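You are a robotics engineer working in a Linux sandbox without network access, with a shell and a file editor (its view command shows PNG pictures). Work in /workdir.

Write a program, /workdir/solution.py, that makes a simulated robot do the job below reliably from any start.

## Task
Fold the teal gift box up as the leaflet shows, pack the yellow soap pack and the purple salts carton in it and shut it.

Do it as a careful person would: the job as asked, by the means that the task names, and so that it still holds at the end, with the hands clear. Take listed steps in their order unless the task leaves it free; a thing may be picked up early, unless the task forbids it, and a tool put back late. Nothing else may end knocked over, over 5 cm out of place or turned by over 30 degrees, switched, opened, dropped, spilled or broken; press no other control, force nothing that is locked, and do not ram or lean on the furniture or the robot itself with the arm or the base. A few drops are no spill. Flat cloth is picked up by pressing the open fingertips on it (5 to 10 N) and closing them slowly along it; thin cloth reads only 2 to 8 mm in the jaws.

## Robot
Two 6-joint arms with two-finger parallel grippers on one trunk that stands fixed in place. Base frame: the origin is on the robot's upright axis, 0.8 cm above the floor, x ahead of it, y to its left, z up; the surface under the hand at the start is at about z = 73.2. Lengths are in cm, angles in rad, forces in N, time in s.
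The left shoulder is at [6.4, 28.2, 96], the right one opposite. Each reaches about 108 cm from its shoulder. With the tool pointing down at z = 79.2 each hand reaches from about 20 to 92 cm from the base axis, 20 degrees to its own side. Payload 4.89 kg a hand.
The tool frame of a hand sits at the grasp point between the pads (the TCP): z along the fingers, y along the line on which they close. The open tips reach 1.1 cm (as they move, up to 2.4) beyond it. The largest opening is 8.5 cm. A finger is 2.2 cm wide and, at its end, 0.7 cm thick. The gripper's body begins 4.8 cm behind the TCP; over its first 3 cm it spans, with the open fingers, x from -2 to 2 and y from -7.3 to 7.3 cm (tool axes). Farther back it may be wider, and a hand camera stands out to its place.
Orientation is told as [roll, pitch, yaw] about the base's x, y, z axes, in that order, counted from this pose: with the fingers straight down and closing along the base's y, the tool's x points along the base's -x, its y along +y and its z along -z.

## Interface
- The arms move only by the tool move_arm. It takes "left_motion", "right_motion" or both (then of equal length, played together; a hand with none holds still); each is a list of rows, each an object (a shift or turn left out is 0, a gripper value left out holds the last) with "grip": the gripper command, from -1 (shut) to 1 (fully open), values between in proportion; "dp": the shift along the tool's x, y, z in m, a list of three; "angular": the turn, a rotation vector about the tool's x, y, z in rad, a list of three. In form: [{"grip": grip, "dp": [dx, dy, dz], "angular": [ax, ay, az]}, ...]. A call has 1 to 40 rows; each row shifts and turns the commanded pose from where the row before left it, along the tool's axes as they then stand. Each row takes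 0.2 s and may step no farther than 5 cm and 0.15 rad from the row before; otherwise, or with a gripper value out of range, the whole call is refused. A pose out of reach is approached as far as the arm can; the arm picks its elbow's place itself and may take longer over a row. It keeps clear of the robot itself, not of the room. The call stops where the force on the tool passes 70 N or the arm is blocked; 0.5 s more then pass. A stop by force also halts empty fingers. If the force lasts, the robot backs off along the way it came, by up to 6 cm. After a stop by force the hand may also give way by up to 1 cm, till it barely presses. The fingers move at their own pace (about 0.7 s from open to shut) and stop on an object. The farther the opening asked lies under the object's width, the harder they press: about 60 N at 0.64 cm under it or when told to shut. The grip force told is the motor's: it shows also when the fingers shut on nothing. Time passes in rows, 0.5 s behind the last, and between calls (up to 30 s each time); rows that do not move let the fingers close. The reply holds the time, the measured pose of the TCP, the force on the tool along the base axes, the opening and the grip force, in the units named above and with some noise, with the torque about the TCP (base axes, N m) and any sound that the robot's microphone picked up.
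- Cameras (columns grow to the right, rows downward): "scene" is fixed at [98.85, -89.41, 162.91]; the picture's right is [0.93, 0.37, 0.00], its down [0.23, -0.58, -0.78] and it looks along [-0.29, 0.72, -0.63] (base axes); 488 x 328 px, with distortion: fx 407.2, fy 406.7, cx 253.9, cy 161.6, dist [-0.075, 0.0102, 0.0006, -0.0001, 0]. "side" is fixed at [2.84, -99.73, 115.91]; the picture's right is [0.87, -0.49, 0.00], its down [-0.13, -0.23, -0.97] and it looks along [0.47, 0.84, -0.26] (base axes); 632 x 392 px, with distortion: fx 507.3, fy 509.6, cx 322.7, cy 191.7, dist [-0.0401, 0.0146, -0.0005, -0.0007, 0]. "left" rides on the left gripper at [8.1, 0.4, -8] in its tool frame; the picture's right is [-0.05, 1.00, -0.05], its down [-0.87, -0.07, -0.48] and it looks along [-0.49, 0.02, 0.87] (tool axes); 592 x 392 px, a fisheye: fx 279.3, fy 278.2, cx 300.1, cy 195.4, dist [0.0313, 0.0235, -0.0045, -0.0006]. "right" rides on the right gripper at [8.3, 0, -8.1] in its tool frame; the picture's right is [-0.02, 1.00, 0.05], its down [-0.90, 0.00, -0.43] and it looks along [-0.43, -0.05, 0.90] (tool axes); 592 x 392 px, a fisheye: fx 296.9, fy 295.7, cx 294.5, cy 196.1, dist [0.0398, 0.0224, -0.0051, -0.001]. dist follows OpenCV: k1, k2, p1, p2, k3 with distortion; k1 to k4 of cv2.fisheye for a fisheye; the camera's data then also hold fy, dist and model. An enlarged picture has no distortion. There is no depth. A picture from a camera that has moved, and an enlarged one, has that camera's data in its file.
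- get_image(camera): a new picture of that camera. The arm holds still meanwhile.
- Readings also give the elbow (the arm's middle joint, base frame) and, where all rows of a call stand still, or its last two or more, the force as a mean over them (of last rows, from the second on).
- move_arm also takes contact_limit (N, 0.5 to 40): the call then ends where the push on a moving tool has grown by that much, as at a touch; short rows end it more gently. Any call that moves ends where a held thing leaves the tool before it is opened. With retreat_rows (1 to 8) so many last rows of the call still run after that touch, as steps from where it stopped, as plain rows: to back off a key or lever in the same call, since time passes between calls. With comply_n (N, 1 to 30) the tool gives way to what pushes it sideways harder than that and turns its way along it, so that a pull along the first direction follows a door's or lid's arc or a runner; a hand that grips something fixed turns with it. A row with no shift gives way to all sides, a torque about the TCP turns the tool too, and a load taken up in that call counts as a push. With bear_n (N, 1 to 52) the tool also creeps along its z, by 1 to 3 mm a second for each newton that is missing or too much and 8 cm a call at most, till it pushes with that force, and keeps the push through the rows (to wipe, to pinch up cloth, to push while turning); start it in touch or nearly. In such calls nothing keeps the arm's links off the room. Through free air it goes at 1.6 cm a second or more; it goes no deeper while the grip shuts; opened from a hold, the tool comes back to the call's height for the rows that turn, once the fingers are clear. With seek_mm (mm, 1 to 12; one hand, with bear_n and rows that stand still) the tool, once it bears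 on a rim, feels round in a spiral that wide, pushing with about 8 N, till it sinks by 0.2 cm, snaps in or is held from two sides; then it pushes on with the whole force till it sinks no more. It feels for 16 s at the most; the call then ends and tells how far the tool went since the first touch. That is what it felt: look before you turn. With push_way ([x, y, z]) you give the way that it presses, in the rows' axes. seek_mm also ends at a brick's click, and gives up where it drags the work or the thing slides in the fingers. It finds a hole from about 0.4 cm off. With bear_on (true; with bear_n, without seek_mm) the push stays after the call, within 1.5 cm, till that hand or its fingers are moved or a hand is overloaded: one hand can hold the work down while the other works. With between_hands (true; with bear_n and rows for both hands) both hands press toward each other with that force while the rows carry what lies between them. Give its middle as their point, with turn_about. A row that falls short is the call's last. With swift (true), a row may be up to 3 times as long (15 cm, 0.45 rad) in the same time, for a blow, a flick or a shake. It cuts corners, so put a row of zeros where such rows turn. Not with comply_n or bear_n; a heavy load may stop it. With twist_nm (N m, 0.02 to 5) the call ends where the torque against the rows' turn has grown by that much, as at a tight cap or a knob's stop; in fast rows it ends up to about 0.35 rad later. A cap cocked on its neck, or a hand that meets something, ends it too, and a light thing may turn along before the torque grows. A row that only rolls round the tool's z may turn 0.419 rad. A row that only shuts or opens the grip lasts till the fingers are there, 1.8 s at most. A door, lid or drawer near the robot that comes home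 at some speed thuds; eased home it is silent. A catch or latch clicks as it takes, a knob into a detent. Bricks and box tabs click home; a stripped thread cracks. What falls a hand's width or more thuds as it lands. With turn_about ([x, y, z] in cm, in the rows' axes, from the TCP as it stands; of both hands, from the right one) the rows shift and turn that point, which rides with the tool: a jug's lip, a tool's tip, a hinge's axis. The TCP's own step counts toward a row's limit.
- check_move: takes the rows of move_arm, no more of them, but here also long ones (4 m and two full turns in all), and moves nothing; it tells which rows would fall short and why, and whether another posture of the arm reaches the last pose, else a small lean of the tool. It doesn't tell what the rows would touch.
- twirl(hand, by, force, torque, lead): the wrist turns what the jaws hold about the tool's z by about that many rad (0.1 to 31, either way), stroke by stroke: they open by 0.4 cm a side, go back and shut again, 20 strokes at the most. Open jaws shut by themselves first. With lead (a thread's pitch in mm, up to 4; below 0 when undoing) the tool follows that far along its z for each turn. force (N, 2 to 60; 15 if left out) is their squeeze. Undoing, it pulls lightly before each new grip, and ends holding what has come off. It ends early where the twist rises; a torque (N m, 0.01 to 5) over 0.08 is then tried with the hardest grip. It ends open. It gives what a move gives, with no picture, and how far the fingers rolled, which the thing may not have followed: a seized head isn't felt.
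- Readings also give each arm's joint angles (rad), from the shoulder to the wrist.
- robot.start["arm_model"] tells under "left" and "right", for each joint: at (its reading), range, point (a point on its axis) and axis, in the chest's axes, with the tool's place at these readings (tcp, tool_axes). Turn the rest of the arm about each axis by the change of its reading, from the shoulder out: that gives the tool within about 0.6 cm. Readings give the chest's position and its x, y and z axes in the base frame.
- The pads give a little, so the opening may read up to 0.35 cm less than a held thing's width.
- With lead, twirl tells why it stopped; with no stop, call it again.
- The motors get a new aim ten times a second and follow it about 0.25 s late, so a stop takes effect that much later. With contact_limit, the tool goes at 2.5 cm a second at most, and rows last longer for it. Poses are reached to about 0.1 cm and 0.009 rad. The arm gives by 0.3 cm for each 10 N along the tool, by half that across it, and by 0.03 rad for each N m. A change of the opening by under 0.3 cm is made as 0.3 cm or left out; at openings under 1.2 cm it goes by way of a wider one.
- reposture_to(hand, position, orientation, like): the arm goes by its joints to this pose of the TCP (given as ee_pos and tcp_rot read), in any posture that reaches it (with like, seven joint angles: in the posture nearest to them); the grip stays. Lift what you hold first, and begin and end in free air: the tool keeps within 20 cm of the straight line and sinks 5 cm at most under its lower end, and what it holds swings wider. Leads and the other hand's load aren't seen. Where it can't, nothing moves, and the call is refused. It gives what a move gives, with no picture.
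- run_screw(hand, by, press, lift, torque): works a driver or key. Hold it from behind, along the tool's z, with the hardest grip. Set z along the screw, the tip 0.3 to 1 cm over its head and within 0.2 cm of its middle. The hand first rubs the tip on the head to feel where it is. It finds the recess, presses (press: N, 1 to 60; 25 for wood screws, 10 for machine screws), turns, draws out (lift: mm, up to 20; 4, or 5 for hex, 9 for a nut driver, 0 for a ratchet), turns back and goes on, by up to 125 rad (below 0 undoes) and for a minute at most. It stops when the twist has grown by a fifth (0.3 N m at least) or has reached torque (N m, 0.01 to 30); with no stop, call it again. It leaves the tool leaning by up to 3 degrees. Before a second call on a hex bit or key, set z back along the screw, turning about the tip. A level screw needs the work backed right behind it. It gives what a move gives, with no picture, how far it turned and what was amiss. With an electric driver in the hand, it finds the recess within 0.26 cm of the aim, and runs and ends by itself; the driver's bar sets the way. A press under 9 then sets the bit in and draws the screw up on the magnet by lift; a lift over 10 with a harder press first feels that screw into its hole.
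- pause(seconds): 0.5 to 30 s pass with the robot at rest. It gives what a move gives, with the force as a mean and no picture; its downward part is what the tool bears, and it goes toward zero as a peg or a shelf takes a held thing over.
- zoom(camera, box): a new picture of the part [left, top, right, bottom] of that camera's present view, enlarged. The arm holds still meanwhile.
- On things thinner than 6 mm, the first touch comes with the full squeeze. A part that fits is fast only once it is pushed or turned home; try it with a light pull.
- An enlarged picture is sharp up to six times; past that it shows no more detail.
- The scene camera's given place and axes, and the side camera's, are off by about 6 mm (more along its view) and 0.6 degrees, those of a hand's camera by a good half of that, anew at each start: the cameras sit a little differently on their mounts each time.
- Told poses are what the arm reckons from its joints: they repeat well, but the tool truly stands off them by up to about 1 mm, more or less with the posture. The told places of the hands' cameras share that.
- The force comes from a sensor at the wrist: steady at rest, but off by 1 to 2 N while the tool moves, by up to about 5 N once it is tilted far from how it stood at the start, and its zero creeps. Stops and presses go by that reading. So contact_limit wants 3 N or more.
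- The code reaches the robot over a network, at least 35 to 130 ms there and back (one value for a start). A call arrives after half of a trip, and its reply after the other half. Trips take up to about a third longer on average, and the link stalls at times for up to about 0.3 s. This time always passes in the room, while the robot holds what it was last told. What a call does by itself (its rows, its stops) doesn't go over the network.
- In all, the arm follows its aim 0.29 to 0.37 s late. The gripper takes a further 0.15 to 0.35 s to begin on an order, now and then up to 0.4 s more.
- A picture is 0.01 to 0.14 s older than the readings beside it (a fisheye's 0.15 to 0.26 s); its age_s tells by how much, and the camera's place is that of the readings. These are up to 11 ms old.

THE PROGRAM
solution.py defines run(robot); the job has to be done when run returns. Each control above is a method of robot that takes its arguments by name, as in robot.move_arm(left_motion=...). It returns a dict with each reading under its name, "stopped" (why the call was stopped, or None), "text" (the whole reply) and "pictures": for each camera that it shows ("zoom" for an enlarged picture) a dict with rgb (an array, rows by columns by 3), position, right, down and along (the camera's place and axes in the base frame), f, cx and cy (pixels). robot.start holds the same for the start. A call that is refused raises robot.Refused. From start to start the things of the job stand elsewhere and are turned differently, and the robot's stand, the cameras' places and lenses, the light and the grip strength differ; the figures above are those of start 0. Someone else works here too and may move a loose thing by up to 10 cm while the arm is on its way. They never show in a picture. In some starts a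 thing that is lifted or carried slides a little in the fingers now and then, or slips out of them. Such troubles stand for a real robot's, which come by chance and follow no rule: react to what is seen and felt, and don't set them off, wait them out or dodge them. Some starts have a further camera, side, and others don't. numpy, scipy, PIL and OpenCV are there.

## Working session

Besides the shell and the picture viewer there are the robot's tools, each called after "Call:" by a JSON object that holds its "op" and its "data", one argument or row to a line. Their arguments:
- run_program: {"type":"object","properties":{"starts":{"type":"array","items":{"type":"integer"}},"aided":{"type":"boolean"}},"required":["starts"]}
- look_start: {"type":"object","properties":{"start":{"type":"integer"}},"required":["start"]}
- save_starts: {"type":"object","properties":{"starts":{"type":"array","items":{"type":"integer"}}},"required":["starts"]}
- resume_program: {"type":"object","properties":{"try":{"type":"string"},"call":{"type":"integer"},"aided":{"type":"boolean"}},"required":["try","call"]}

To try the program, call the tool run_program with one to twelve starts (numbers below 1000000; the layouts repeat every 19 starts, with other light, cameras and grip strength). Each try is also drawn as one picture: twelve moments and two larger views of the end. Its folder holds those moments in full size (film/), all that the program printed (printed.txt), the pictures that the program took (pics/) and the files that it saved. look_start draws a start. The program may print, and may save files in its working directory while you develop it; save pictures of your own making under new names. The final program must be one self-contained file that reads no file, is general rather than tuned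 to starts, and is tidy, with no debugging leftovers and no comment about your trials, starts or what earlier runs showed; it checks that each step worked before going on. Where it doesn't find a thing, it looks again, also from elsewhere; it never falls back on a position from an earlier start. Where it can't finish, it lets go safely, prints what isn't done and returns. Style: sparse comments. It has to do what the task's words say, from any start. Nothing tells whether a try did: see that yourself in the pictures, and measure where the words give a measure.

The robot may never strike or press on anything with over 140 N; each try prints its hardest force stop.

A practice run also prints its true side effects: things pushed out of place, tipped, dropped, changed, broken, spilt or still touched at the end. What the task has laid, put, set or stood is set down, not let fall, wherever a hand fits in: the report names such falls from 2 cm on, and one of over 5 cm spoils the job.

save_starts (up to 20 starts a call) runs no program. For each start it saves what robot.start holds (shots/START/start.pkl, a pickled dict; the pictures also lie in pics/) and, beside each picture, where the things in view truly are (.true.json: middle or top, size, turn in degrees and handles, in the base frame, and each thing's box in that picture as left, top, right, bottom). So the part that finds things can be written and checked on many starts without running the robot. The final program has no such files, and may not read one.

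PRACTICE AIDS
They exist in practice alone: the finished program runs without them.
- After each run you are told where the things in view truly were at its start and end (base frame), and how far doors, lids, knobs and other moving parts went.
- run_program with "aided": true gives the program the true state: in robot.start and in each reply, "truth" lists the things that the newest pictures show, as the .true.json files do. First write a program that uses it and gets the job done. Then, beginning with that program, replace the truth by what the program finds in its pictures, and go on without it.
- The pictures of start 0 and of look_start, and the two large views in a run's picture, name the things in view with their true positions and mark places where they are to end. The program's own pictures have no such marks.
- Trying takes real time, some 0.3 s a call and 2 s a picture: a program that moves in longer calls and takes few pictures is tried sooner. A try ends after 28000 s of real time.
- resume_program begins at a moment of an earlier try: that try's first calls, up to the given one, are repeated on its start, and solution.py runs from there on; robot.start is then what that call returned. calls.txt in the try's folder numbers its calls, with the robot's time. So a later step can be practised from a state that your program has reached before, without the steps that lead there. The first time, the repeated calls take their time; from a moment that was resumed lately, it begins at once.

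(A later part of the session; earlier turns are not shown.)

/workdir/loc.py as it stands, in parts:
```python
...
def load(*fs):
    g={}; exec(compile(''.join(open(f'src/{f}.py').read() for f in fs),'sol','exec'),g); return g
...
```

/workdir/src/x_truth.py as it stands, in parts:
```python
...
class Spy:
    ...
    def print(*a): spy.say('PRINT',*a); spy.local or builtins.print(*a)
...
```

```bash
cd /workdir && wc src/*.py && cat src/a_core.py src/b_box.py src/f_job.py
```

```text
   201   1071   8211 src/a_core.py
    92    548   4057 src/b_box.py
    98    683   5465 src/b_item.py
   177   1035   8406 src/b_see.py
   289   2151  16352 src/c_fold.py
   112    680   6103 src/d_pack.py
    56    408   3241 src/e_plan.py
   344   1608  15516 src/f_job.py
   248   1860  13560 src/old_c_fold_handover.py
    13     52    986 src/t1.py
     1      8    152 src/t2.py
     6     11   8135 src/t_res.py
    24     85   1627 src/t_survey.py
    12     49    894 src/t_tuck.py
    62    228   3945 src/th.py
    67    370   4828 src/x_truth.py
  1802  10847 101478 total
"""Fold the teal gift box as the leaflet shows, pack the soap and the salts in it and shut it.

Lengths are in cm and angles in degrees. The box frame has its origin on the table under the middle
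of the box's floor, u across the box (away from the robot), v toward the lid and z up.
"""
import itertools
import re

import cv2
import numpy as np
from scipy import ndimage
from scipy.optimize import least_squares, minimize
from scipy.spatial.transform import Rotation

HANDS = ('left', 'right')
OTHER = {'left': 'right', 'right': 'left'}
OUTWARD = {'left': 1, 'right': -1}
DOWN = np.diag([-1.0, 1.0, -1.0])
UP = np.array([0.0, 0.0, 1.0])
MAX_OPENING = 8.5
PAD_HALF = 1.1
ARM_BASE = (6, 42)
CARD = 0.3


class Failed(Exception):
    pass


def vec(*values):
    return np.array(values, float)


def sin(a):
    return np.sin(np.radians(a))


def cos(a):
    return np.cos(np.radians(a))


def heading(a):
    return vec(cos(a), sin(a), 0)


def bearing(v):
    return np.degrees(np.arctan2(v[1], v[0]))


def wrap(a, period=360):
    return (a + period / 2) % period - period / 2


def turn(axis, a):
    return cv2.Rodrigues(np.radians(a) * np.asarray(axis, float))[0]


def tool(camera, lean=0, toward=None):
    """Fingers down with the camera on the side `camera`, then the wrist leant over toward `toward`."""
    toward = camera if toward is None else toward
    return turn(heading(toward + 90), lean) @ turn(UP, camera - 180) @ DOWN


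def tip_reach(opening):
    """How far the fingertips stand beyond the TCP; they swing on links."""
    return np.sqrt(5.75 ** 2 - (opening / 2 - 0.57) ** 2) - 3.28


TIP = tip_reach(0)
# A hand as balls in its tool frame: x, y, z and radius.
HAND_BALLS = np.array([(0, 0, 0.5, 2), (0, 2, -3, 2.7), (0, -2, -3, 2.7), (0, 4, -7, 3), (0, -4, -7, 3), (-4, 0, -10, 2.5),
                       (8.5, 0, -10, 3), (0, 0, -13, 4.5), (0, 0, -20, 4.5), (0, 0, -30, 7)])


class Arms:
    """Turns paths of absolute poses into rows, and keeps track of the commanded poses."""

    def __init__(self, robot):
        self.robot = robot
        self.reply = robot.start
        self.aim = {h: self.pose(h) for h in HANDS}
        self.trouble, self.clicked = '', False

    def note(self, reply):
        self.reply = reply
        self.clicked |= 'click' in reply['text']

    def pose(self, hand):
        rot = Rotation.from_euler('xyz', self.reply[hand + '_tcp_rot']).as_matrix()
        return np.array(self.reply[hand + '_ee_pos'], float), rot @ DOWN

    def force(self, hand):
        return np.array(self.reply.get(hand + '_mean force', self.reply[hand + '_force']), float)

    def opening(self, hand):
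        return self.reply[hand + '_grip_width']

    def wait(self, seconds):
        self.note(self.robot.pause(seconds=seconds))

    def settle(self):
        """Lets the free hands come to rest, and corrects the small drift of the tracked poses."""
        self.wait(0.5)
        for hand, (p0, r0) in self.aim.items():
            p1, r1 = self.pose(hand)
            self.aim[hand] = (p0 + p1) / 2, self.halfway(hand, r0, r1)

    @staticmethod
    def split(hand, rot):
        """A rotation as the tool's lean and its yaw, the yaw counted within the wrist's range."""
        axis = np.cross(-UP, rot[:, 2])
        size = np.linalg.norm(axis)
        lean = axis / max(size, 1e-9) * np.degrees(np.arctan2(size, -rot[2, 2]))
        middle = -26 if hand == 'left' else 26
        return lean, middle + wrap(bearing(turn(lean, 1).T @ -rot[:, 0]) - middle)

    def blend(self, hand, r0, r1, parts):
        (lean0, yaw0), (lean1, yaw1) = self.split(hand, r0), self.split(hand, r1)
        return [turn(lean0 + (lean1 - lean0) * f, 1) @ turn(UP, yaw0 + (yaw1 - yaw0) * f) @ DOWN for f in parts]

    def halfway(self, hand, r0, r1):
        return self.blend(hand, r0, r1, [0.5])[0]

    def within_roll(self, hand, p, rot):
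        """The pose, turned back about the tool's z by as much as it is beyond the end of the last joint."""
        arm = (p - 24 * rot[:, 2])[:2] - vec(1, OUTWARD[hand]) * ARM_BASE
        roll = self.split(hand, rot)[1] - bearing(arm) - OUTWARD[hand] * np.degrees(np.arcsin(min(1, 13.4 / np.linalg.norm(arm))))
        return p, rot @ turn(UP, roll - np.clip(roll, -174, 174))

    def sample(self, hand, path, step, swing):
        poses = []
        p0, r0 = self.aim[hand]
        for p1, r1, *own_step in path:
            p1, r1 = self.within_roll(hand, p1, r1)
            angle = np.degrees(Rotation.from_matrix(r0.T @ r1).magnitude())
            n = int(np.ceil(max(1, np.linalg.norm(p1 - p0) / (own_step or [step])[0], angle / swing) - 0.01))
            while True:
                parts = np.linspace(0, 1, n + 1)
                rots = self.blend(hand, r0, r1, parts)
                if min(np.trace(a.T @ b) for a, b in zip(rots, rots[1:])) >= 1 + 2 * cos(swing + 0.05):
                    break
                n += 1
            poses += [(p0 + (p1 - p0) * f, r) for f, r in zip(parts[1:], rots[1:])]
            p0, r0 = p1, r1
        return poses

    def gap(self, tracks):
        """The least distance between the hands while they follow these tracks."""
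        count, balls = max(map(len, tracks.values())), []
        for hand in HANDS:
            track = tracks.get(hand, [self.aim[hand]])
            balls.append(np.array([p + HAND_BALLS[:, :3] @ rot.T for p, rot in track + track[-1:] * (count - len(track))]))
        radii = HAND_BALLS[:, 3]
        return (np.linalg.norm(balls[0][:, :, None] - balls[1][:, None], axis=-1) - radii - radii[:, None]).min()

    def play(self, paths, openings=None, step=4.0, swift=False, loaded=False, **options):
        """Runs one path a hand, with one opening or one a row. Returns False where the robot stopped short.

        Card that slides through the jaws is taken for a lost load, so without a load such a stop is passed over.
        """
        tracks = {h: self.sample(h, path, step, 17 if swift else 8.4) for h, path in paths.items()}
        count = max(map(len, tracks.values()))
        tracks = {h: track + track[-1:] * (count - len(track)) for h, track in tracks.items()}
        openings = {h: np.atleast_1d(opening) for h, opening in (openings or {}).items() if opening is not None}
        motions = {}
        for hand, track in tracks.items():
            rows = [{'dp': np.round(r0.T @ (p1 - p0) / 100, 7).tolist(),
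                     'angular': np.round(Rotation.from_matrix(r0.T @ r1).as_rotvec(), 7).tolist()}
                    for (p0, r0), (p1, r1) in zip([self.aim[hand]] + track, track[:40])]
            for row, opening in zip(rows, openings.get(hand, ())):
                row['grip'] = float(np.clip(2 * opening / MAX_OPENING - 1, -1, 1))
            motions[hand + '_motion'] = rows
        self.note(self.robot.move_arm(**motions, **options, **({'swift': True} if swift else {})))
        self.trouble = self.reply['stopped'] or ('out of reach' if 'out of reach' in self.reply['text'] else '')
        if self.trouble:
            rest = {hand: [aim] for hand, aim in self.aim.items()}
            self.aim.update({hand: self.pose(hand) for hand in (HANDS if self.reply['stopped'] else tracks)})
            slip = re.search(r'row (\d+).*left the tool', self.trouble)
            if loaded or not slip:
                return False
            done = int(slip.group(1)) - 1
        else:
            rest, done = {}, min(count, 40)
            self.aim.update({hand: track[done - 1] for hand, track in tracks.items()})
        rest.update({hand: track[done:] for hand, track in tracks.items()})
        openings = {hand: opening[min(done, len(opening) - 1):] for hand, opening in openings.items()}
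        return done == count or self.play(rest, openings, max(step, 3), swift, loaded, **options)

    def move(self, hand, path, opening=None, **options):
        return self.play({hand: path}, {hand: opening}, **options)

    def shifted(self, hand, by):
        return self.aim[hand][0] + by, self.aim[hand][1]

    def shift(self, hand, by, **options):
        return self.move(hand, [self.shifted(hand, by)], **options)

    def set_opening(self, hand, opening):
        return self.move(hand, [self.aim[hand]], opening)




HALF_U, HALF_V, WALL = 7.15, 7.65, 5.32
EAR_V = 7.33
TOP_STRIP, INNER = 0.68, 5.15
LID, LID_HALF, WING, FLAP = 14.3, 6.71, 4.54, 4.4
LID_START = HALF_V + WALL
MIDDLE_V = 6.3
PRESS_AT = 4.5
STRIDE = 2.0
PACK_FRONT = -5.3
FACE = -HALF_V - 0.05
LEADING = vec(-PAD_HALF, 0, TIP)
HEEL = vec(PAD_HALF, 0, TIP)
SOLE = vec(-0.3, 0, TIP)


def cut_blank():
    """Each panel's parent, a point of its crease, its heading out of the crease and its outline when flat."""
    def band(half, v0, v1, end_half=None):
        return np.array([(-half, v0), (half, v0), (end_half or half, v1), (-(end_half or half), v1)])
    side = np.array([(7.15, -7.33), (12.47, -7.33), (12.47, 7.33), (7.15, 7.33)])
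    ear = np.array([(7.48, 7.33), (12.33, 7.33), (12.33, 11.3), (11.3, 13.3), (7.48, 13.3)])
    wing = np.array([(6.71, 13.55), (8.3, 14.1), (9.3, 15.2), (10.4, 16.8), (11.25, 18.5), (11.25, 24.8), (6.71, 26.55)])
    panels = {'floor': (None, vec(0, 0, 0), 0, band(7.15, -7.65, 7.65))}
    for name, parent, outline in (('front', 'floor', band(7.3, -7.65, -12.96)), ('strip', 'front', band(6.9, -12.96, -13.63)),
                                  ('inner', 'strip', band(6.9, -13.63, -18.8, 6.6)), ('back', 'floor', band(7.15, 7.65, 12.98)),
                                  ('lid', 'back', band(6.71, 12.98, 27.28)), ('flap', 'lid', band(6.2, 27.28, 31.68, 5.1))):
        panels[name] = (parent, vec(0, outline[0, 1], 0), 90 * np.sign(outline[0, 1]), outline)
    for su in (1, -1):
        panels['side', su] = ('floor', vec(su * HALF_U, 0, 0), 90 - 90 * su, side * (su, 1))
        panels['wing', su] = ('lid', vec(su * LID_HALF, LID_START + 8, 0), 90 - 90 * su, wing * (su, 1))
        panels['tab', su] = ('inner', vec(0, -18.8, 0), -90, band(1.75, -18.7, -19.1) + (su * 3.95, 0))
        for sv in (1, -1):
            panels['ear', su, sv] = (('side', su), vec(0, sv * EAR_V, 0), 90 * sv, ear * (su, sv))
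    return panels


PANELS = cut_blank()


def along_outline(corners, spacing=0.5):
    edges = zip(corners, np.roll(corners, -1, 0))
    return np.vstack([np.linspace(a, b, int(np.linalg.norm(b - a) / spacing) + 1, endpoint=False) for a, b in edges])


OUTLINES = {name: np.pad(along_outline(panel[3]), ((0, 0), (0, 1)), constant_values=CARD / 2) for name, panel in PANELS.items()}


class Box:
    """What is known of the box: where it lies and how far each crease is folded."""

    def __init__(self, origin, yaw):
        self.origin, self.yaw, self.mirror = np.array(origin, float), yaw, 1
        self.angles = dict.fromkeys(PANELS, 0.0)

    @property
    def axes(self):
        return np.column_stack([heading(self.yaw) * self.mirror, heading(self.yaw + 90), UP])

    @property
    def middle(self):
        return self.to_base(vec(0, MIDDLE_V, 0))

    def place(self, middle, yaw):
        self.origin[:2], self.yaw = (middle - heading(yaw + 90) * MIDDLE_V)[:2], yaw

    def to_base(self, points):
        return self.origin + points @ self.axes.T

    def to_box(self, points):
        return (points - self.origin) @ self.axes

    def folds(self):
        """For each panel the turn and the shift that bring it from flat to where it stands."""
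        folds = {None: (np.eye(3), np.zeros(3))}
        for name, (parent, hinge, out, _) in PANELS.items():
            rot, shift = folds[parent]
            if self.angles[name]:
                swing, pivot = turn(heading(out - 90), self.angles[name]), hinge + UP * CARD / 2
                rot, shift = rot @ swing, shift + rot @ (pivot - swing @ pivot)
            folds[name] = rot, shift
        return folds

    def faces(self, eye):
        """The outline of each panel's face that is turned toward `eye`, in the base frame."""
        folds, eye, axes, faces = self.folds(), self.to_box(eye), self.axes, []
        for name, outline in OUTLINES.items():
            rot, shift = folds[name]
            points = outline @ rot.T + shift
            faces.append(self.origin + (points + rot[:, 2] * CARD / 2 * np.tanh((eye - points[0]) @ rot[:, 2])) @ axes.T)
        return faces


ATTEMPTS = 5
FRONT_STATES = ((0, 0, 0), (5, 10, 15), (50, 20, 35), (50, 60, 60), (70, 80, 70))


class Job:
    def __init__(self, robot):
        self.arms = Arms(robot)
        self.eyes = Eyes(self.arms)
        self.box = Box((0, 0, 73.5), 0)
        self.hands = Folder(self.arms, self.box)
        self.packer = self.table = None
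        self.packs, self.views, self.loose = {}, [], []

    def persist(self, what, act, check):
        """Repeats a step till its check passes."""
        for attempt in range(ATTEMPTS):
            try:
                act(attempt)
            except Failed as trouble:
                print('%s: %s' % (what, trouble))
                self.let_go()
            if check():
                return
        raise Failed('could not ' + what)

    def let_go(self):
        """Sets down a pack that is still held, opens the jaws and raises both hands."""
        arms = self.arms
        for hand in HANDS:
            if arms.opening(hand) > 4 and arms.reply[hand + '_grip_force'] > 2:
                arms.shift(hand, UP * (self.box.origin[2] + TIP - arms.aim[hand][0][2]), step=0.5, contact_limit=4)
            if arms.opening(hand) > 0.15:
                arms.set_opening(hand, arms.opening(hand) + 1.2)
        for hand in HANDS:
            p, rot = self.hands.raised(hand, 12)
            if not arms.move(hand, [(p, rot)], step=1.5):
                arms.move(hand, [(p, tool(bearing(rot[:, 0])))], step=1.5)

    def look_from(self, x, y, apart, height, rot):
        poses = {hand: (vec(x, y + apart * side, self.box.origin[2] + height), rot(side)) for hand, side in OUTWARD.items()}
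        self.hands.travel(poses, dict.fromkeys(HANDS, MAX_OPENING), height=14)
        return self.eyes.take(*HANDS)

    def look_widely(self, x=52, apart=32):
        return self.look_from(x, 0, apart, 25, lambda side: tool(180, 10, 0))

    def find_blank(self, views):
        for x in (None, 46, 62):
            views = views if x is None else self.look_widely(x, 22) + self.eyes.take('scene')
            search_box(self.box, views)
            if fit_box(self.box, views) > 0.35:
                return
        raise Failed('the gift box was not found')

    def survey(self):
        """Finds the blank, the table and the packs, and learns how the hand cameras sit."""
        box, mounts = self.box, [self.eyes.mounts[hand] for hand in HANDS]
        views = self.eyes.first
        for _ in range(ATTEMPTS):
            self.find_blank(views)
            x, y = np.clip(box.middle[0] - 6, 44, 62), box.middle[1]
            views = views + self.look_widely(x) + self.look_from(x + 4, y, 16, 20, lambda side: tool(180 - 85 * side))
            self.feel_table()
            views += self.look_from(x, y, 18, 22, lambda side: tool(180 + 30 * side, 10, 30 * side))
            close = views[:2] + views[3:]
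            if fit_box(box, close, mounts=mounts) > 0.85 and fit_box(box, close[-2:]) > 0.85:
                break
            views = views[-2:] + self.eyes.take('scene')
        else:
            raise Failed('the pictures of the blank do not agree')
        box.yaw = wrap(box.yaw - 90) + 90
        box.mirror = 1 if box.yaw < 90 else -1
        self.hands = Folder(self.arms, box)
        self.packer = Packer(self.hands, self.eyes)
        self.packs = find_packs(views, box.origin[2] + PACK_HEIGHT)
        for name in SIZES.keys() - self.packs.keys():
            self.seek_pack(name)
        self.table = Table(bare_table(box, self.packs.values(), views))

    def feel_table(self):
        hand = 'left' if self.box.origin[1] > self.box.middle[1] else 'right'
        p, rot = self.box.origin + UP * (TIP + 2.5), self.arms.aim[hand][1]
        self.hands.travel({hand: (p, rot)})
        self.hands.stroke(hand, [(p, rot)], step=2)
        if self.arms.shift(hand, -UP * 5, step=0.4, contact_limit=5):
            raise Failed('the table was not felt')
        self.arms.wait(0.5)
        self.arms.aim[hand] = self.arms.pose(hand)
        self.box.origin[2] = self.arms.aim[hand][0][2] - TIP - CARD + 0.04

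    def seek_pack(self, name):
        for x, apart in ((52, 32), (62, 42), (44, 44), (62, 18)):
            found = find_packs(self.look_widely(x, apart) + self.eyes.take('scene'), self.box.origin[2] + PACK_HEIGHT)
            if name in found:
                self.packs[name] = found[name]
                return
        raise Failed('the %s was not found' % name)

    def measure(self, views):
        box = self.box
        ears = [crease for crease in self.loose if crease[0] == 'ear']
        walls = [crease for crease in self.loose if crease not in ears]
        fit_box(box, views)
        for crease in walls:
            search_folds(box, views, [crease], range(0, 111, 10))
        fit_box(box, views, walls)
        for ear in ears:
            if box.angles['side', ear[1]] > 60:
                search_ear(box, views, ear)
        return fit_box(box, views, walls)

    def inspect(self):
        """Looks at the box from above and brings its place and its creases up to date."""
        for attempt in range(3):
            if abs(wrap(self.box.yaw, 180)) < 20:
                self.hands.travel({hand: self.hands.viewing_pose(hand, 18 + 3 * attempt) for hand in HANDS}, height=12)
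                self.views = self.eyes.take(*HANDS)
            else:
                x, y = self.box.origin[:2]
                self.views = self.look_from(min(x, 68), y, 15, 22, lambda side: tool(180, 10, 0))
            if self.measure(self.views) > 0.6:
                return
            search_box(self.box, self.look_widely(apart=20))
        raise Failed('the box does not look as it should')

    def approach(self, goals, openings=None):
        """Brings the hands over their places and makes sure that the box is still there."""
        self.hands.travel(goals, openings)
        view, = self.eyes.take(next(iter(goals)))
        card = np.vstack([0.7 * face + 0.3 * face.mean(0) for face in self.box.faces(view.eye)])
        outside = lookup(view.outside, view.project(card))
        if (outside > 8).sum() > 0.1 * (outside != 0).sum():
            raise Failed('the box is not where it was')

    @staticmethod
    def hand_for(pack):
        return 'left' if pack.top[1] > 0 else 'right'

    def make_room(self, route):
        """Sets the packs aside where they lie in the way of the blank or the fingers."""
        swept = self.table.swept(route)
        for name, other in ((SOAP, SALTS), (SALTS, SOAP)):
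            def clear():
                return lookup(swept, cells(along_outline(self.packs[name].outline()))).min() > 1

            def act(attempt):
                pack = self.packs[name]
                self.stand_by(OTHER[self.hand_for(pack)], pack.top)
                self.packer.set_aside(self.hand_for(pack), pack, self.table.waiting_place(pack, self.packs[other], swept))

            def check():
                self.seek_pack(name)
                return clear()

            if not clear():
                self.persist('set the %s aside' % name, act, check)

    def stand_by(self, hand, work):
        """Keeps an idle hand well to its own side of the work."""
        p, rot = self.arms.aim[hand]
        if (p[1] - work[1]) * OUTWARD[hand] < 27:
            self.hands.travel({hand: (vec(50, work[1] + 30 * OUTWARD[hand], self.box.origin[2] + 20), tool(180))}, height=12)

    def fold_panel(self, crease, worker, hold_at, wanted, slack, to, dwell=7, offset=0.0):
        """Lifts a flat panel by its edge and bends it over so far that it springs back to the wanted angle."""
        hands, angles, (_, hinge, out, outline) = self.hands, self.box.angles, PANELS[crease]
        length = np.max((outline - hinge[:2]) @ heading(out)[:2])
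        self.loose.append(crease)

        def act(attempt):
            nonlocal to
            now, holder = angles[crease], OTHER[worker]
            if now > 0.6 * wanted:
                to = min(to + 1.6 * (wanted - now), 186)
            held = hands.hold_pose(holder, *hold_at)
            self.approach({worker: hands.edge_pose(hinge, out, length), holder: held})
            hands.hold(holder, held)
            if now < 14:
                hands.lift_edge(worker, hinge, out, length, 12 + attempt)
            hands.bend(worker, hinge + vec(0, offset, 0), out, length, now, to, dwell)
            angles[crease] = wanted

        def check():
            self.inspect()
            return angles[crease] > wanted - slack

        self.persist('fold a %s up' % (crease if crease == 'flap' else crease[0]), act, check)

    def fold_side(self, su, worker, hold_u):
        self.loose += [('ear', su, 1), ('ear', su, -1)]
        self.fold_panel(('side', su), worker, (hold_u, 0), 93, 6, 167)

    def bring_round(self, hand, goal, yaw):
        """Turns the blank across the robot, so that each hand has one end of it."""
        box = self.box

        def act(attempt):
            camera = 90 if (box.axes[0, 1] < 0) else 270
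            route = self.table.route(box, goal, box.yaw + wrap(yaw - box.yaw))
            self.stand_by(OTHER[hand], min([box.origin, goal], key=lambda p: p[1] * OUTWARD[hand]))
            self.approach({hand: self.hands.side_grip(camera)}, {hand: 4})
            self.hands.drag(hand, camera, route)

        def there():
            return np.linalg.norm((box.middle - goal)[:2]) < 1.5 and abs(wrap(box.yaw - yaw)) < 6

        def check():
            self.inspect()
            return there()

        if not there():
            self.persist('turn the blank', act, check)

    def fold_sides(self):
        yaw = 90 - 90 * self.box.mirror
        goal = self.table.work_place(yaw)
        self.make_room(self.table.route(self.box, goal, yaw))
        worker = 'right' if self.box.yaw > yaw else 'left'
        self.fold_side(-1, worker, 4)
        self.bring_round(worker, goal, yaw)
        self.fold_side(1, self.hands.back, -2.6)

    def fold_ears(self):
        hands, angles = self.hands, self.box.angles
        to = {('ear', su, sv): 150 for sv in (1, -1) for su in (-1, 1)}

        def act(attempt):
            for sv in (1, -1):
                worker, holder = (hands.back, hands.front)[::sv]
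                ears = [ear for ear in to if ear[2] == sv and (attempt == 0 or angles[ear] < 84)]
                for ear in ears:
                    if ear == ears[0]:
                        held = hands.hold_pose(holder, 0, -sv * 3)
                        self.approach({worker: hands.ear_start(*ear[1:]), holder: held})
                        hands.hold(holder, held)
                    else:
                        hands.travel({worker: hands.ear_start(*ear[1:])})
                    if angles[ear] > 55:
                        to[ear] = min(to[ear] + 1.5 * (89 - angles[ear]), 168)
                    hands.bend_ear(worker, *ear[1:], to[ear])
                    angles[ear] = 88

        def check():
            self.inspect()
            return min(angles[ear] for ear in to) >= 82

        self.persist('fold the ears in', act, check)

    def fold_front(self):
        hands, angles = self.hands, self.box.angles
        hinge, length = vec(0, -LID_START, 0), TOP_STRIP + INNER
        self.loose = [crease for crease in self.loose if crease[0] != 'ear' or crease[2] > 0]
        self.arms.clicked = False

        def act(attempt):
            held = hands.hold_pose(hands.back, 0, 3.5)
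            self.approach({hands.front: hands.edge_pose(hinge, 270, length), hands.back: held})
            hands.hold(hands.back, held)
            if angles['front'] < 25:
                hands.lift_edge(hands.front, hinge, 270, length, 12 + attempt)
                hands.raise_front(hands.front)
            hands.roll_in(hands.front)
            hands.seat_tabs(0.6 - 0.25 * (attempt % 2))

        def check():
            angles.update(front=90, strip=90, inner=90)
            self.inspect()
            search_folds(self.box, self.views, ['front', 'strip', 'inner'], FRONT_STATES)
            return angles['front'] > 80 and self.arms.clicked

        self.persist('lock the front wall', act, check)

    def fold_lid_edges(self):
        back = self.hands.back
        self.fold_panel(('wing', 1), back, (-4, LID_START + 8), 95, 6, 168, offset=2.5)
        self.fold_panel(('wing', -1), back, (2.6, LID_START + 8), 95, 6, 168, offset=2.5)
        self.fold_panel('flap', back, (0, LID_START + 3), 50, 12, 97, dwell=0.5)

    def packed(self, name):
        """Looks into the box for the pack, and over the table if it isn't there."""
        self.inspect()
        pack = find_packs(self.views, self.box.origin[2] + CARD + PACK_HEIGHT).get(name)
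        if pack and np.abs(self.box.to_box(pack.outline())[:, :2]).max() < HALF_V:
            self.packs[name] = pack
            return True
        self.seek_pack(name)
        return False

    def pack(self):
        def free_hand(name):
            hand = self.hand_for(self.packs[name])
            self.hands.travel({OTHER[hand]: self.hands.rest_pose(OTHER[hand])})
            return hand

        def at_front():
            return self.packed(SOAP) and self.box.to_box(self.packs[SOAP].outline())[:, 1].max() < 1.1

        self.persist('pack the soap', lambda _: self.packer.pack_first(free_hand(SOAP), self.packs[SOAP]), lambda: self.packed(SOAP))
        self.persist('make room for the salts', lambda _: self.packer.push_forward(self.packs[SOAP]), at_front)
        self.persist('pack the salts', lambda _: self.packer.pack_second(free_hand(SALTS), self.packs[SALTS], self.packs[SOAP]),
                     lambda: self.packed(SALTS))

    def shut(self):
        hands, angles = self.hands, self.box.angles

        def act(attempt):
            held = hands.at(vec(0, -HALF_V, WALL + CARD), tool(270, 24), SOLE)
            if attempt:
                hands.travel({hand: hands.rest_pose(hand) for hand in HANDS}, height=23)
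            self.approach({hands.back: hands.rest_pose(hands.back), hands.front: held})
            hands.hold(hands.front, held, 25 if attempt else 12)
            creased = angles['lid'] > 25
            if angles['back'] < 15:
                hands.lift_lid(hands.back)
            (hands.swing_creased_lid if creased else hands.swing_lid)(hands.back)
            hands.tuck(10 + 5 * attempt)

        def check():
            for _ in range(3):
                poses = {hand: hands.at(vec(-11, -14 if hand == hands.front else 14, 22), tool(180, 25)) for hand in HANDS}
                hands.travel(poses, height=22)
                self.arms.wait(6)
                if search_lid(self.box, self.eyes.take(*HANDS)) > 0.6:
                    return 78 < angles['back'] < 98 and angles['back'] + angles['lid'] > 175
            raise Failed('the box does not look as it should')

        self.persist('shut the lid', act, check)


def run(robot):
    job = Job(robot)
    steps = [('find the things', job.survey), ('fold the sides up', job.fold_sides), ('fold the ears in', job.fold_ears),
             ('lock the front wall', job.fold_front), ('fold the wings and the flap', job.fold_lid_edges),
             ('pack the soap and the salts', job.pack), ('shut the lid', job.shut)]
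    for done, (_, step) in enumerate(steps):
        try:
            step()
        except (Failed, robot.Refused) as trouble:
            job.let_go()
            print('Stopped: %s. Not done: %s.' % (trouble, '; '.join(name for name, _ in steps[done:])))
            return
    print('The box is folded, packed and shut.')
```

```bash
cd /workdir && cat src/x_truth.py mk.sh rs.py; grep -h -E "squeeze" runs/0{37,41,45,46,52}_start*/log.txt | wc -l
```

```text
# ---- development only ----
SH={'left side':'Ls','right side':'Rs','left front ear':'Lfe','right front ear':'Rfe','left back ear':'Lbe','right back ear':'Rbe','front wall':'F','wall top':'T','inner wall':'I','back wall':'B','lid':'lid','left lid wing':'Lw','right lid wing':'Rw','lid flap':'fl'}
import sys,pickle,builtins,traceback
np.set_printoptions(precision=2,suppress=True,linewidth=200)
def true_name(c,m):
    if isinstance(c,str): return {'front':'front wall','strip':'wall top','inner':'inner wall','back':'back wall','lid':'lid','flap':'lid flap'}.get(c)
    s='right' if c[1]*m>0 else 'left'
    return {'side':s+' side','wing':s+' lid wing','ear':s+(' back ear' if c[-1]>0 else ' front ear')}.get(c[0])
class Spy:
    def __init__(s,robot):
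        s.robot=robot; s.Refused=robot.Refused; s.start=robot.start; s.th={}; s.last={}; s.note(robot.start); s.local=type(robot).__name__=='Sim'; s.log=sys.stdout if s.local else open('log.txt','w'); s.n=0; s.quiet=False
    def note(s,r):
        for t in r.get('truth') or []: s.th[t['name'].replace('teal gift box ', '')] = t
    def say(s,*a): builtins.print(*a,file=s.log,flush=True)
    def ang(s,n): return s.th[n]['now'] if n in s.th else float('nan')
    def __getattr__(s,name):
        def f(**kw):
            r=getattr(s.robot,name)(**kw); s.note(r); s.n+=1
            if name in('move_arm','pause') and not s.quiet:
                fr=sys._getframe(1); names=[]
                while fr: names.append(fr.f_code.co_name); fr=fr.f_back
                tag=[n for n in names if n not in('play','move','stroke','shift','wait','set_opening')][0]
                o=o0=f"{s.n} {tag} t={r['time_s']:.0f}"
                if 'teal gift box' in s.th:
                    b=s.th['teal gift box']; cur={v:round(s.th[k]['now']) for k,v in SH.items() if k in s.th}; cur['box']='%.1f,%.1f,%.0f'%(*b['centre'][:2],b['yaw'])+(' TILT%d'%b['tilt'] if b['tilt'] else '')
                    for k,v in (('yellow soap pack','soap'),('purple salts carton','salts')):
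                        if k in s.th: cur[v]='%.1f,%.1f,%.1f,%.0f'%(*s.th[k]['centre'],s.th[k]['yaw'])+(' TILT%d'%s.th[k]['tilt'] if s.th[k].get('tilt') else '')
                    o+=''.join(f' {k}={v}' for k,v in cur.items() if s.last.get(k,0)!=v); s.last=cur
                for h in HANDS:
                    F=np.array(r.get(h+'_mean force',r[h+'_force']))
                    if np.linalg.norm(F)>3 and (h+'_motion' in kw or name=='pause'): o+=f' {h[0]}F=%.0f,%.0f,%.0f'%tuple(F)
                    if h+'_motion' in kw and 0.05<r[h+'_grip_width']<8.3: o+=f" w={r[h+'_grip_width']}/{r[h+'_grip_force']:.0f}"
                ex=[l for l in r['text'].split('\n') if l and not l.startswith(('left_','right_','chest','time_s','left joints','right joints','stops so far'))]
                o+=(' !! '+' | '.join(ex)[:200] if ex else '')+(' STOP' if r['stopped'] else '')+(s.robot.report()[7:].rstrip() if s.local else '')
                if o!=o0 or tag not in('travel','take'): s.say(o)
            return r
        return f
def snapshot(job):
    b=job.box; return dict(origin=b.origin.copy(),yaw=b.yaw,mirror=b.mirror,angles=dict(b.angles),loose=list(job.loose),mounts={k:v.copy() for k,v in job.eyes.mounts.items()},packs={k:(p.top,p.yaw,p.size) for k,p in job.packs.items()})
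_run=run
def run(robot):
    global print
    spy=Spy(robot); rec=[]
    def print(*a): spy.say('PRINT',*a); spy.local or builtins.print(*a)
    def state(job,tag,before=None):
        b=job.box; t=spy.th.get('teal gift box',{'centre':[0,0],'yaw':0})
        spy.say(f'  == {tag} n={spy.n} err',b.origin[:2]-t['centre'][:2],'%.1f'%wrap(b.yaw-t['yaw']),*[f'{SH[true_name(c,b.mirror)]}={a:.0f}/{spy.ang(true_name(c,b.mirror)):.0f}' for c,a in b.angles.items() if c in job.loose or (a and c in('front','back','lid'))])
        rec.append(dict(n=spy.n,tag=tag,before=before,after=snapshot(job),truth=dict(spy.th))); spy.local or pickle.dump(rec,open('rec.pkl','wb'))
    def watch(name):
        f=getattr(Job,name)
        def g(job,*a):
            before=snapshot(job); r=f(job,*a); state(job,name+(' %.2f'%r if r is not None else ''),before); return r
        setattr(Job,name,g)
    for n in('survey','measure','shut'): watch(n)
    oh=Packer.overhang
    def overhang(*a): r=oh(*a); spy.say('  == overhang',r); return r
    Packer.overhang=overhang
    if 'dev' in globals(): return dev(spy)
    _run(spy)

def resumed(spy,s):
    class E(Eyes):
        def __init__(e,arms): e.arms=arms; e.mounts=s['mounts']; e.first=[]
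    globals()['Eyes']=E; job=Job(spy); b=job.box; b.origin,b.yaw,b.mirror=s['origin'],s['yaw'],s['mirror']; b.angles.update(s['angles']); job.loose=s['loose']
    job.hands=Folder(job.arms,b); job.packer=Packer(job.hands,job.eyes); job.packs={k:Pack(k,*v) for k,v in s['packs'].items()}
    return job
#!/bin/bash
# mk.sh [final | devfile]
cd /workdir/src; P="a_core.py b_box.py b_see.py b_item.py e_plan.py c_fold.py d_pack.py f_job.py"
if [ "$1" = final ]; then cat $P > ../solution.py; else cat $P x_truth.py ${1:+$1.py} > ../solution.py; fi
"""rs.py TRY N 'code' : dev build that resumes with the snapshot taken at call N"""
import sys,pickle,os,textwrap,base64
r=[r for r in pickle.load(open(f'runs/{sys.argv[1]}/rec.pkl','rb')) if r['n']<=int(sys.argv[2])][-1]
open('src/t_res.py','w').write(f"\ndef dev(spy):\n    import base64\n    s,th=pickle.loads(base64.b64decode({base64.b64encode(pickle.dumps((r['after'],r['truth'])))!r}))\n    spy.th={{**th,**spy.th}}; spy.n={sys.argv[2]}; job=resumed(spy,s); hands=job.hands; arms=job.arms\n"+textwrap.indent(sys.argv[3],'    ')+'\n')
os.system('./mk.sh t_res'); print('snapshot at',r['n'])
377
```

```bash
cd /workdir && ls runs/052_start63 && sed -n 205,226p runs/052_start63/calls.txt | cut -c1-400; echo; sed -n 206,240p runs/052_start71/calls.txt | cut -c1-300; cat runs/052_start63/printed.txt
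```

```text
calls.txt
film
film.png
log.txt
pics
printed.txt
rec.pkl
solution.py
205 451.9 s move_arm
206 453.6 s move_arm
207 455.2 s move_arm
208 457.0 s move_arm
209 458.0 s pause
210 458.1 s get_image
211 460.3 s move_arm
212 463.8 s move_arm
213 464.9 s pause
214 464.9 s get_image
215 466.9 s move_arm
216 468.4 s move_arm
217 470.2 s move_arm
218 471.3 s move_arm
219 473.9 s move_arm
220 474.8 s move_arm
221 476.6 s move_arm
222 478.6 s move_arm
223 480.3 s move_arm
224 481.6 s move_arm
225 483.1 s move_arm
226 485.2 s move_arm

206 442.7 s move_arm
207 444.4 s move_arm
208 445.8 s move_arm
209 446.9 s move_arm
210 448.0 s pause
211 448.1 s get_image
212 449.2 s move_arm
213 450.6 s move_arm
214 451.9 s move_arm
215 454.1 s move_arm
216 455.0 s move_arm
217 458.3 s move_arm
218 459.4 s pause
219 459.5 s get_image
220 459.6 s get_image
221 464.1 s move_arm
222 465.2 s pause
223 465.3 s get_image
224 465.4 s get_image
225 466.5 s pause
226 466.6 s get_image
227 469.9 s move_arm
228 472.2 s move_arm
229 473.3 s pause
230 473.4 s get_image
231 474.9 s move_arm
232 476.6 s move_arm
233 478.3 s move_arm
234 480.5 s move_arm
235 481.7 s move_arm
236 482.8 s pause
237 482.9 s get_image
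238 485.0 s move_arm
239 486.6 s move_arm
240 487.8 s move_arm
The box is folded, packed and shut.
```

```bash
cd /workdir && for d in runs/0{35,37,41,45,46,52}_start*; do [ -f $d/log.txt ] || continue; echo -n "${d#runs/}: "; awk '/pack_first/{f=1} f&&/squeeze|carry|set_down/{ if (match($0,/w=[0-9.]+\/[0-9]+/)) { s=substr($0,RSTART+2,RLENGTH-2); t=($2=="squeeze")?"S":($2=="carry"?"c":"d"); if ($0~/crack/) s=s"CRACK"; if ($0~/left the tool/) s=s"LEFT"; if (t=="S"||s!=last) printf "%s%s ", t, s; last=s } } END{print ""}' $d/log.txt; done
```

```text
035_start0: 
035_start12: S5.25/0 S5.01/2 S4.92/22 c4.92/20 c4.92/21 d5.85/0 S5.25/0 S5.01/2 S4.92/21 c4.92/22 
035_start13: 
035_start6: 
037_start10: S5.25/0 S4.99/1 S4.91/15 c4.91/14 c4.91/15 d5.77/0 S5.15/0 S4.97/2 S4.91/15 
037_start15: S5.25/0 S5.0/4 S4.91/31 c4.6/0LEFT S5.25/0 S5.0/4 S4.91/31 c4.91/30 c4.91/32 d4.91/31 d5.84/0 S5.25/0 S5.0/2 S4.96/30 
037_start19: 
037_start2: S5.24/0 S4.99/2 S4.92/23 c4.92/24 d5.83/0 S5.24/0 S4.99/3 S4.92/23 c4.92/24 
037_start6: 
041_start1: S5.24/0 S4.99/2 S4.93/17 c4.93/18 c4.93/17 d5.76/0 S5.28/0 S4.99/4 S4.93/18 
041_start19: S5.24/1 S4.96/4 S4.9/31 d5.71/0 S5.2/0 S4.96/3 S4.9/32 c4.9/31 
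041_start29: S5.25/0 S5.0/2 S4.97/18 c4.97/17 d4.97/18 d5.81/0 S5.21/0 S5.0/3 S4.97/18 
041_start3: S5.24/0 S5.0/1 S4.88/12 c4.48/0LEFT S5.24/0 S5.0/2 S4.88/12 d5.76/0 S5.16/0 S4.96/2 S4.88/12 
041_start4: S5.2/0 S4.8/0 S4.52/0 S4.24/0 S5.12/0 S4.84/0 S4.72/9 S4.64/19 c4.64/18 d4.64/19 d5.76/0 S5.16/0 S4.88/0 S4.68/4 S4.6/19 
041_start6: S5.19/0 S4.99/5 S4.95/23 c4.95/22 d5.72/0 S5.19/0 S4.99/5 S4.95/22 
045_start11: S5.33/0 S4.99/3 S4.97/17 c4.97/16 c4.97/18 d4.97/17 d5.8/0 S5.33/0 S4.99/3 S4.97/17 c4.97/16 
045_start13: S5.12/0 S4.96/7 S4.93/25 c4.93/26 d5.76/0 S5.15/0 S4.99/7 S4.93/30 
045_start5: S5.28/0 S5.0/3 S4.96/13 d5.8/0 S5.2/0 S5.0/2 S4.96/13 
045_start7: S5.21/0 S5.0/2 S4.97/13 c4.97/14 c4.97/13 d5.71/0 S5.21/0 S5.0/2 S4.97/14 c4.97/13 
045_start8: S5.25/0 S4.99/3 S4.91/25 c4.91/26 c4.91/25 d4.91/26 d5.77/0 S5.28/0 S4.99/2 S4.91/25 
045_start9: S5.24/0 S4.96/5 S4.89/20 d5.73/0 S5.24/0 S4.96/6 S4.89/21 c4.89/20 
046_start0: S5.24/0 S5.0/3 S4.89/22 d5.84/0 S5.24/0 S5.0/2 S4.91/22 
046_start14: S5.19/0 S4.99/2 S4.93/26 c4.93/25 c4.93/26 d5.72/0 S5.19/0 S4.99/2 S4.93/26 
046_start16: S5.24/0 S5.0/1 S4.96/14 c4.96/15 d4.96/14 d5.72/0 S5.24/0 S5.0/1 S4.96/14 
046_start17: S5.25/0 S4.92/1 S4.8/12 c4.8/11 c4.8/12 c4.8/11 d5.79/0 S5.19/0 S4.92/1 S4.8/12 
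046_start18: S5.04/0 S4.73/0 S4.52/4 S4.37/21 c4.37/20 c4.37/21 c4.37/20 d4.37/21 d5.59/0 S5.12/0 S4.81/0 S4.45/3 S4.37/19 c4.37/18 
046_start21: S5.24/0 S4.99/3 S4.96/24 d5.8/0 S5.21/0 S4.99/5 S4.96/24 c4.96/25 
046_start4: S5.2/0 S4.96/3 S4.88/14 c4.88/15 d4.88/14 d5.76/0 S5.24/0 S5.0/1 S4.88/14 
046_start41: S5.21/0 S5.0/2 S4.91/12 c4.91/11 c4.91/12 d5.72/0 S5.21/0 S4.97/6 S4.91/13 
052_start18: S4.63/13 d5.72/0 S4.63/14 c4.63/13 
052_start58: S5.04/0 S4.96/12 d5.72/0 S4.96/10 
052_start59: S5.0/11 c5.0/10 c5.0/11 d5.76/0 S5.0/14 
052_start62: S4.95/18 c4.95/17 d5.73/1 S4.95/20 
052_start63: S5.12/0 S4.93/11 c4.93/10 d4.93/11 d5.76/0 S5.12/0CRACKLEFT S4.74/0 S4.61/8 
052_start64: S5.04/0 S4.96/17 c4.96/16 d5.68/0 S4.96/16 c4.96/17 
052_start67: S5.04/0 S5.01/9 d4.97/9 d5.76/0 S5.01/9 c4.97/8 
052_start69: S4.99/7 d5.76/0 S4.97/8 
052_start71: S5.07/0 S4.76/27 c4.76/3LEFT S4.76/2 S5.3/2CRACK S4.33/16 c4.33/17 c4.02/0LEFT S4.37/14 d4.37/15 d5.62/0 S4.33/16 c4.33/15 
052_start72: S5.05/0 S4.98/7 c4.98/8 d5.78/0 S4.98/8 
052_start74: S4.96/16 c4.96/17 d5.8/0 S4.91/18 c4.91/17 
052_start75: S4.96/10 c4.8/0LEFT S4.96/10 c4.96/11 c4.96/10 d5.73/0 S4.96/11 c4.96/10 
```

```bash
cd /workdir && for r in 046_start18 052_start18 046_start17 041_start4 046_start4; do echo "== $r"; grep -E "pick|squeeze|carry|set_down|pack_" runs/$r/log.txt | awk '{o=$1" "$2" "$3; for(i=4;i<=NF;i++) if($i~/^w=|^[lr]F=|crack|^salts|^soap/) o=o" "$i; print o}' | head -14; done; ls runs
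```

```text
== 046_start18
20 pick t=28 w=7.33/0
21 pick t=30 w=7.33/0
22 squeeze t=31 w=5.25/0
23 squeeze t=33 w=4.97/2
24 squeeze t=36 w=4.73/7
25 squeeze t=38 w=4.47/13 crack
28 carry t=43 salts=51.4,46.0,76.4,-180 w=4.47/13
29 carry t=44 salts=51.4,46.0,76.2,-180 w=4.47/13
30 set_down t=46 salts=51.4,46.0,75.3,-180 w=4.47/13
31 set_down t=47 salts=51.4,46.0,75.2,-180 w=5.72/0
178 pick t=412 w=7.23/0
179 pick t=414 w=7.23/0
180 squeeze t=416 w=5.12/0
181 squeeze t=417 w=4.99/18
== 052_start18
20 pick t=28 w=7.28/0
21 pick t=30 w=7.28/0
22 squeeze t=32 w=5.07/0
23 squeeze t=34 salts=51.2,44.6,75.2,-90 w=4.84/3
24 squeeze t=35 w=4.84/3
25 squeeze t=36 lF=-1,1,3 w=4.63/18
28 carry t=42 salts=51.5,46.0,76.3,180 w=4.63/17
29 carry t=43 salts=51.5,46.0,76.2,180 w=4.63/18
30 set_down t=44 salts=51.6,46.0,75.3,180 w=4.63/17
31 set_down t=46 salts=51.6,46.0,75.2,180 w=5.8/0
180 pick t=411 w=7.2/0
181 pick t=413 w=7.2/0
182 squeeze t=414 w=4.99/0
183 squeeze t=415 w=4.99/23
== 046_start17
20 pick t=26 w=7.65/0
21 pick t=28 w=7.65/0
22 squeeze t=30 w=5.52/0
23 squeeze t=31 w=5.43/17
26 carry t=35 soap=55.0,39.0,76.5,0 w=5.43/17
27 carry t=36 soap=55.0,39.0,76.3,-1 w=5.43/17
28 set_down t=38 soap=55.0,39.0,75.3,-1 w=5.43/17
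29 set_down t=39 w=6.09/0
40 pick t=52 w=7.32/0
41 pick t=54 w=7.32/0
42 squeeze t=55 w=5.19/0
43 squeeze t=56 salts=58.0,-28.4,75.3,-80 w=4.95/2
44 squeeze t=58 salts=58.0,-28.4,75.4,-80 w=4.8/14
47 carry t=63 salts=57.9,-38.0,76.6,0 w=4.8/14
== 041_start4
20 pick t=29 w=7.32/0
21 pick t=31 w=7.32/0
22 squeeze t=32 w=5.32/0
23 squeeze t=34 w=5.08/19
26 carry t=38 soap=65.3,39.9,75.5,-180 w=5.08/18
27 carry t=39 soap=65.3,39.9,75.4,-180 w=5.08/18
28 set_down t=41 soap=65.4,39.9,74.4,-180 w=5.08/18
29 set_down t=42 soap=65.4,39.9,74.3,-180 w=5.84/0
40 pick t=55 w=6.72/0
41 pick t=57 w=6.72/0
42 squeeze t=58 w=4.96/9
43 squeeze t=60 rF=-0,-1,3 w=4.72/18
46 carry t=64 salts=61.8,-37.0,75.3,-179 w=4.72/18
47 carry t=65 salts=61.8,-37.0,75.2,-179 w=4.72/18
== 046_start4
20 pick t=28 w=7.32/0
21 pick t=30 w=7.32/0
22 squeeze t=32 w=5.24/1
23 squeeze t=33 w=5.12/19
26 carry t=38 soap=65.4,40.0,75.5,180 w=5.12/18
27 carry t=38 soap=65.4,40.0,75.4,180 w=5.12/19
28 set_down t=40 soap=65.4,40.0,74.3,180 w=5.12/18
29 set_down t=42 w=5.84/0
40 pick t=54 w=7.24/0
41 pick t=56 w=7.24/0
42 squeeze t=58 w=5.24/0
43 squeeze t=59 w=5.0/2
44 squeeze t=60 w=4.92/14
47 carry t=65 salts=62.4,-37.0,75.5,-180 w=4.88/14
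002_start12
003_start17
004_start17
005_start17
006_start17
007_start17
008_start17
009_start17
010_start17
011_start17
012_start17
013_start17
014_start17
015_start17
016_start17
017_start17
018_start17
019_start17
020_start17
021_start17
022_start17
023_start17
024_start17
026_start17
027_start17
028_start17
029_start17
030_start17
031_start17
033_start11
033_start12
033_start15
033_start18
034_start0
034_start12
034_start13
034_start6
035_start0
035_start12
035_start13
035_start6
036_start0
037_start10
037_start15
037_start19
037_start2
037_start6
038_start19
039_start19
040_start10
041_start1
041_start19
041_start29
041_start3
041_start4
041_start6
042_start19
043_start19
044_start19
045_start11
045_start13
045_start5
045_start7
045_start8
045_start9
046_start0
046_start14
046_start16
046_start17
046_start18
046_start21
046_start4
046_start41
047_start17
048_start17
049_start14
050_start41
051_start14
052_start18
052_start58
052_start59
052_start62
052_start63
052_start64
052_start67
052_start69
052_start71
052_start72
052_start74
052_start75
```

```bash
cd /workdir && cat src/c_fold.py | sed -n 1,110p; python3 -c "
import json;print([t for t in json.load(open('shots/18/pics/000_scene.true.json')) if 'salts' in t['name']])" 2>&1 | cut -c1-600; ls shots/18 shots/18/pics
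```

```text
class Folder:
    """The strokes that fold the card, in the box frame. One hand holds the card down, the other folds."""

    def __init__(self, arms, box):
        self.arms, self.box = arms, box
        self.back, self.front = HANDS[::box.mirror]

    def at(self, point, rot, part=vec(0, 0, TIP), step=None):
        """The TCP's pose that puts `part` of the tool on `point` of the box frame."""
        pose = self.box.to_base(point - rot @ part), self.box.axes @ rot * vec(1, self.box.mirror, 1)
        return pose if step is None else pose + (step,)

    def push(self, hand):
        return -self.arms.force(hand) @ self.box.axes

    def above(self, pose, height):
        p, rot = pose[:2]
        return p + UP * max(0.0, self.box.origin[2] + height + TIP - p[2]), rot

    def raised(self, hand, height):
        return self.above(self.arms.aim[hand], height)

    def stroke(self, hand, path, opening=None, step=1.0, **options):
        if not self.arms.move(hand, path, opening, step=step, **options):
            raise Failed('the %s hand was stopped (%s)' % (hand, self.arms.trouble))

    def ways(self, hand, goal, height):
        """Tracks up to a clear height and across to above the goal: straight, and bowed out to the hand's own side."""
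        start, end = self.raised(hand, height), self.above(goal, height)
        rot = self.arms.halfway(hand, start[1], end[1])
        for bow in (0, 8, 16, 24):
            middle = (start[0] + end[0]) / 2 + vec(0, bow * OUTWARD[hand], 0)
            yield self.arms.sample(hand, [start, start, (middle, rot), end], 5, 17)

    def travel(self, goals, openings=None, height=8.0):
        """Takes the hands to above their goals by the quickest ways that keep them apart."""
        plans = []
        for tracks in itertools.product(*(self.ways(hand, goal, height) for hand, goal in goals.items())):
            plan = dict(zip(goals, tracks))
            plans.append(plan)
            if len(goals) == 2:
                plans += [{**plan, hand: [self.arms.aim[hand]] * len(plan[OTHER[hand]]) + plan[hand]} for hand in HANDS]
        plan = min(plans, key=lambda plan: max(map(len, plan.values())) - 15 * min(self.arms.gap(plan), 5))
        if self.arms.gap(plan) < min(0, self.arms.gap({hand: [self.arms.aim[hand]] for hand in HANDS}) - 0.5):
            raise Failed('the hands are in each other\'s way')
        if not self.arms.play(plan, openings or dict.fromkeys(goals, 0), step=5, swift=True):
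            raise Failed('a hand was stopped on its way (%s)' % self.arms.trouble)

    def rest_pose(self, hand):
        return self.at(vec(-4, -24 if hand == self.front else 36, 16), tool(180))

    def viewing_pose(self, hand, height=18):
        return self.at(vec(6, -1 if hand == self.front else 24, height), tool(180, 15, 0), np.zeros(3))

    def hold_pose(self, hand, u, v):
        return self.at(vec(u, v, CARD), tool(bearing(self.box.axes[1] * OUTWARD[hand]), 30), HEEL)

    def hold(self, hand, pose, newtons=30):
        """Presses the shut fingertips down at `pose`."""
        p, rot = pose
        idle = self.push(hand)[2]
        self.stroke(hand, [(p + UP * 0.8, rot, 3), (p - UP * (0.1 + newtons / 22), rot, 0.5)])
        missing = newtons - (idle - self.push(hand)[2])
        if abs(missing) > 0.3 * newtons:
            self.stroke(hand, [self.arms.shifted(hand, -UP * np.clip(missing / 22, -0.8, 0.8))], step=0.4)

    def edge_pose(self, hinge, out, reach, z=0.0, finger=1, roll=0):
        """The slightly open jaws placed by one finger's outer corner, and turned so that this finger leads."""
        rot, across = turn(UP, 1.5 + 4 * finger) @ turn(heading(out), roll) @ tool(out), finger * (STRIDE / 2 + 0.7)
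        point = hinge + heading(out) * reach + heading(out + 90) * across + UP * z
        return self.at(point, rot, vec(-PAD_HALF, -across, tip_reach(STRIDE)))

    def lift_edge(self, hand, hinge, out, length, newtons):
        """Swings a flat panel up by its cut edge.

        One finger presses on the edge and raises it a little by friction. The other one stays on the table
        meanwhile, so it gets behind the edge with some overlap, and takes over.
        """
        def pose(reach, z, *stance):
            return self.edge_pose(hinge, out, reach, table + z, *stance)

        way, idle, table, lap = heading(out), self.push(hand), 0.0, 0.6
        self.stroke(hand, [pose(length + 0.8, 1.2) + (2.5,), pose(length + 0.8, 0.4), pose(length + 0.8, -0.3) + (0.15,)], STRIDE)
        table, reach = (self.arms.pose(hand)[0] - pose(0, 0.1)[0])[2], length - 0.45
        self.stroke(hand, [pose(length + 0.8, 0), pose(reach, 0) + (0.25,)])
        reach -= np.clip((newtons - (idle - self.push(hand)) @ way) / 22, -0.3, 0.45)
        roll = np.degrees(lap / (STRIDE + 1.4))
        path = [pose(reach, 0) + (0.15,), pose(reach, lap, 1, roll) + (0.2,), pose(reach - 0.1, 0, -1, roll) + (0.08,)]
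        self.stroke(hand, path + [pose(reach * cos(a), reach * sin(a) - lap, -1, roll) for a in np.linspace(10, 49, 10)])
        if (idle - self.push(hand)) @ (way + UP) < 4:
            raise Failed('the finger slid off the edge')

    def bend_pose(self, hinge, out, length, a):
        """The finger's narrow side against the outside of a panel that stands at the angle a."""
        way = heading(out)
        along, outside = way * cos(a) + UP * sin(a), way * sin(a) - UP * cos(a)
        lean = np.interp(a, [15, 55, 165, 187], [0, 22, 22, 0])
        lap = 1.15
        rim = hinge + UP * CARD / 2 + along * length + outside * CARD / 2
        if a + lean >= 90:
            return self.at(rim - along * lap, tool(out, lean), LEADING)
        rim = rim - way * np.interp(a, [40, 65], [0.2, 0])
        return self.at(rim, tool(out, lean), LEADING - vec(0, 0, min(lap, rim[2] - 0.05)))

    def bend(self, hand, hinge, out, length, now, to, dwell=7):
        """Folds a panel that rests at the angle `now` over to `to` and lets it spring back."""
        way = heading(out)
        start = max(14, now - 15)
Traceback (most recent call last):
  File "<string>", line 2, in <module>
    import json;print([t for t in json.load(open('shots/18/pics/000_scene.true.json')) if 'salts' in t['name']])
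                                                                                                     ~^^^^^^^^
TypeError: string indices must be integers, not 'str'
shots/18:
pics
start.pkl

shots/18/pics:
000_left.json
000_left.png
000_left.true.json
000_right.json
000_right.png
000_right.true.json
000_scene.json
000_scene.png
000_scene.true.json
000_side.json
000_side.png
000_side.true.json
```

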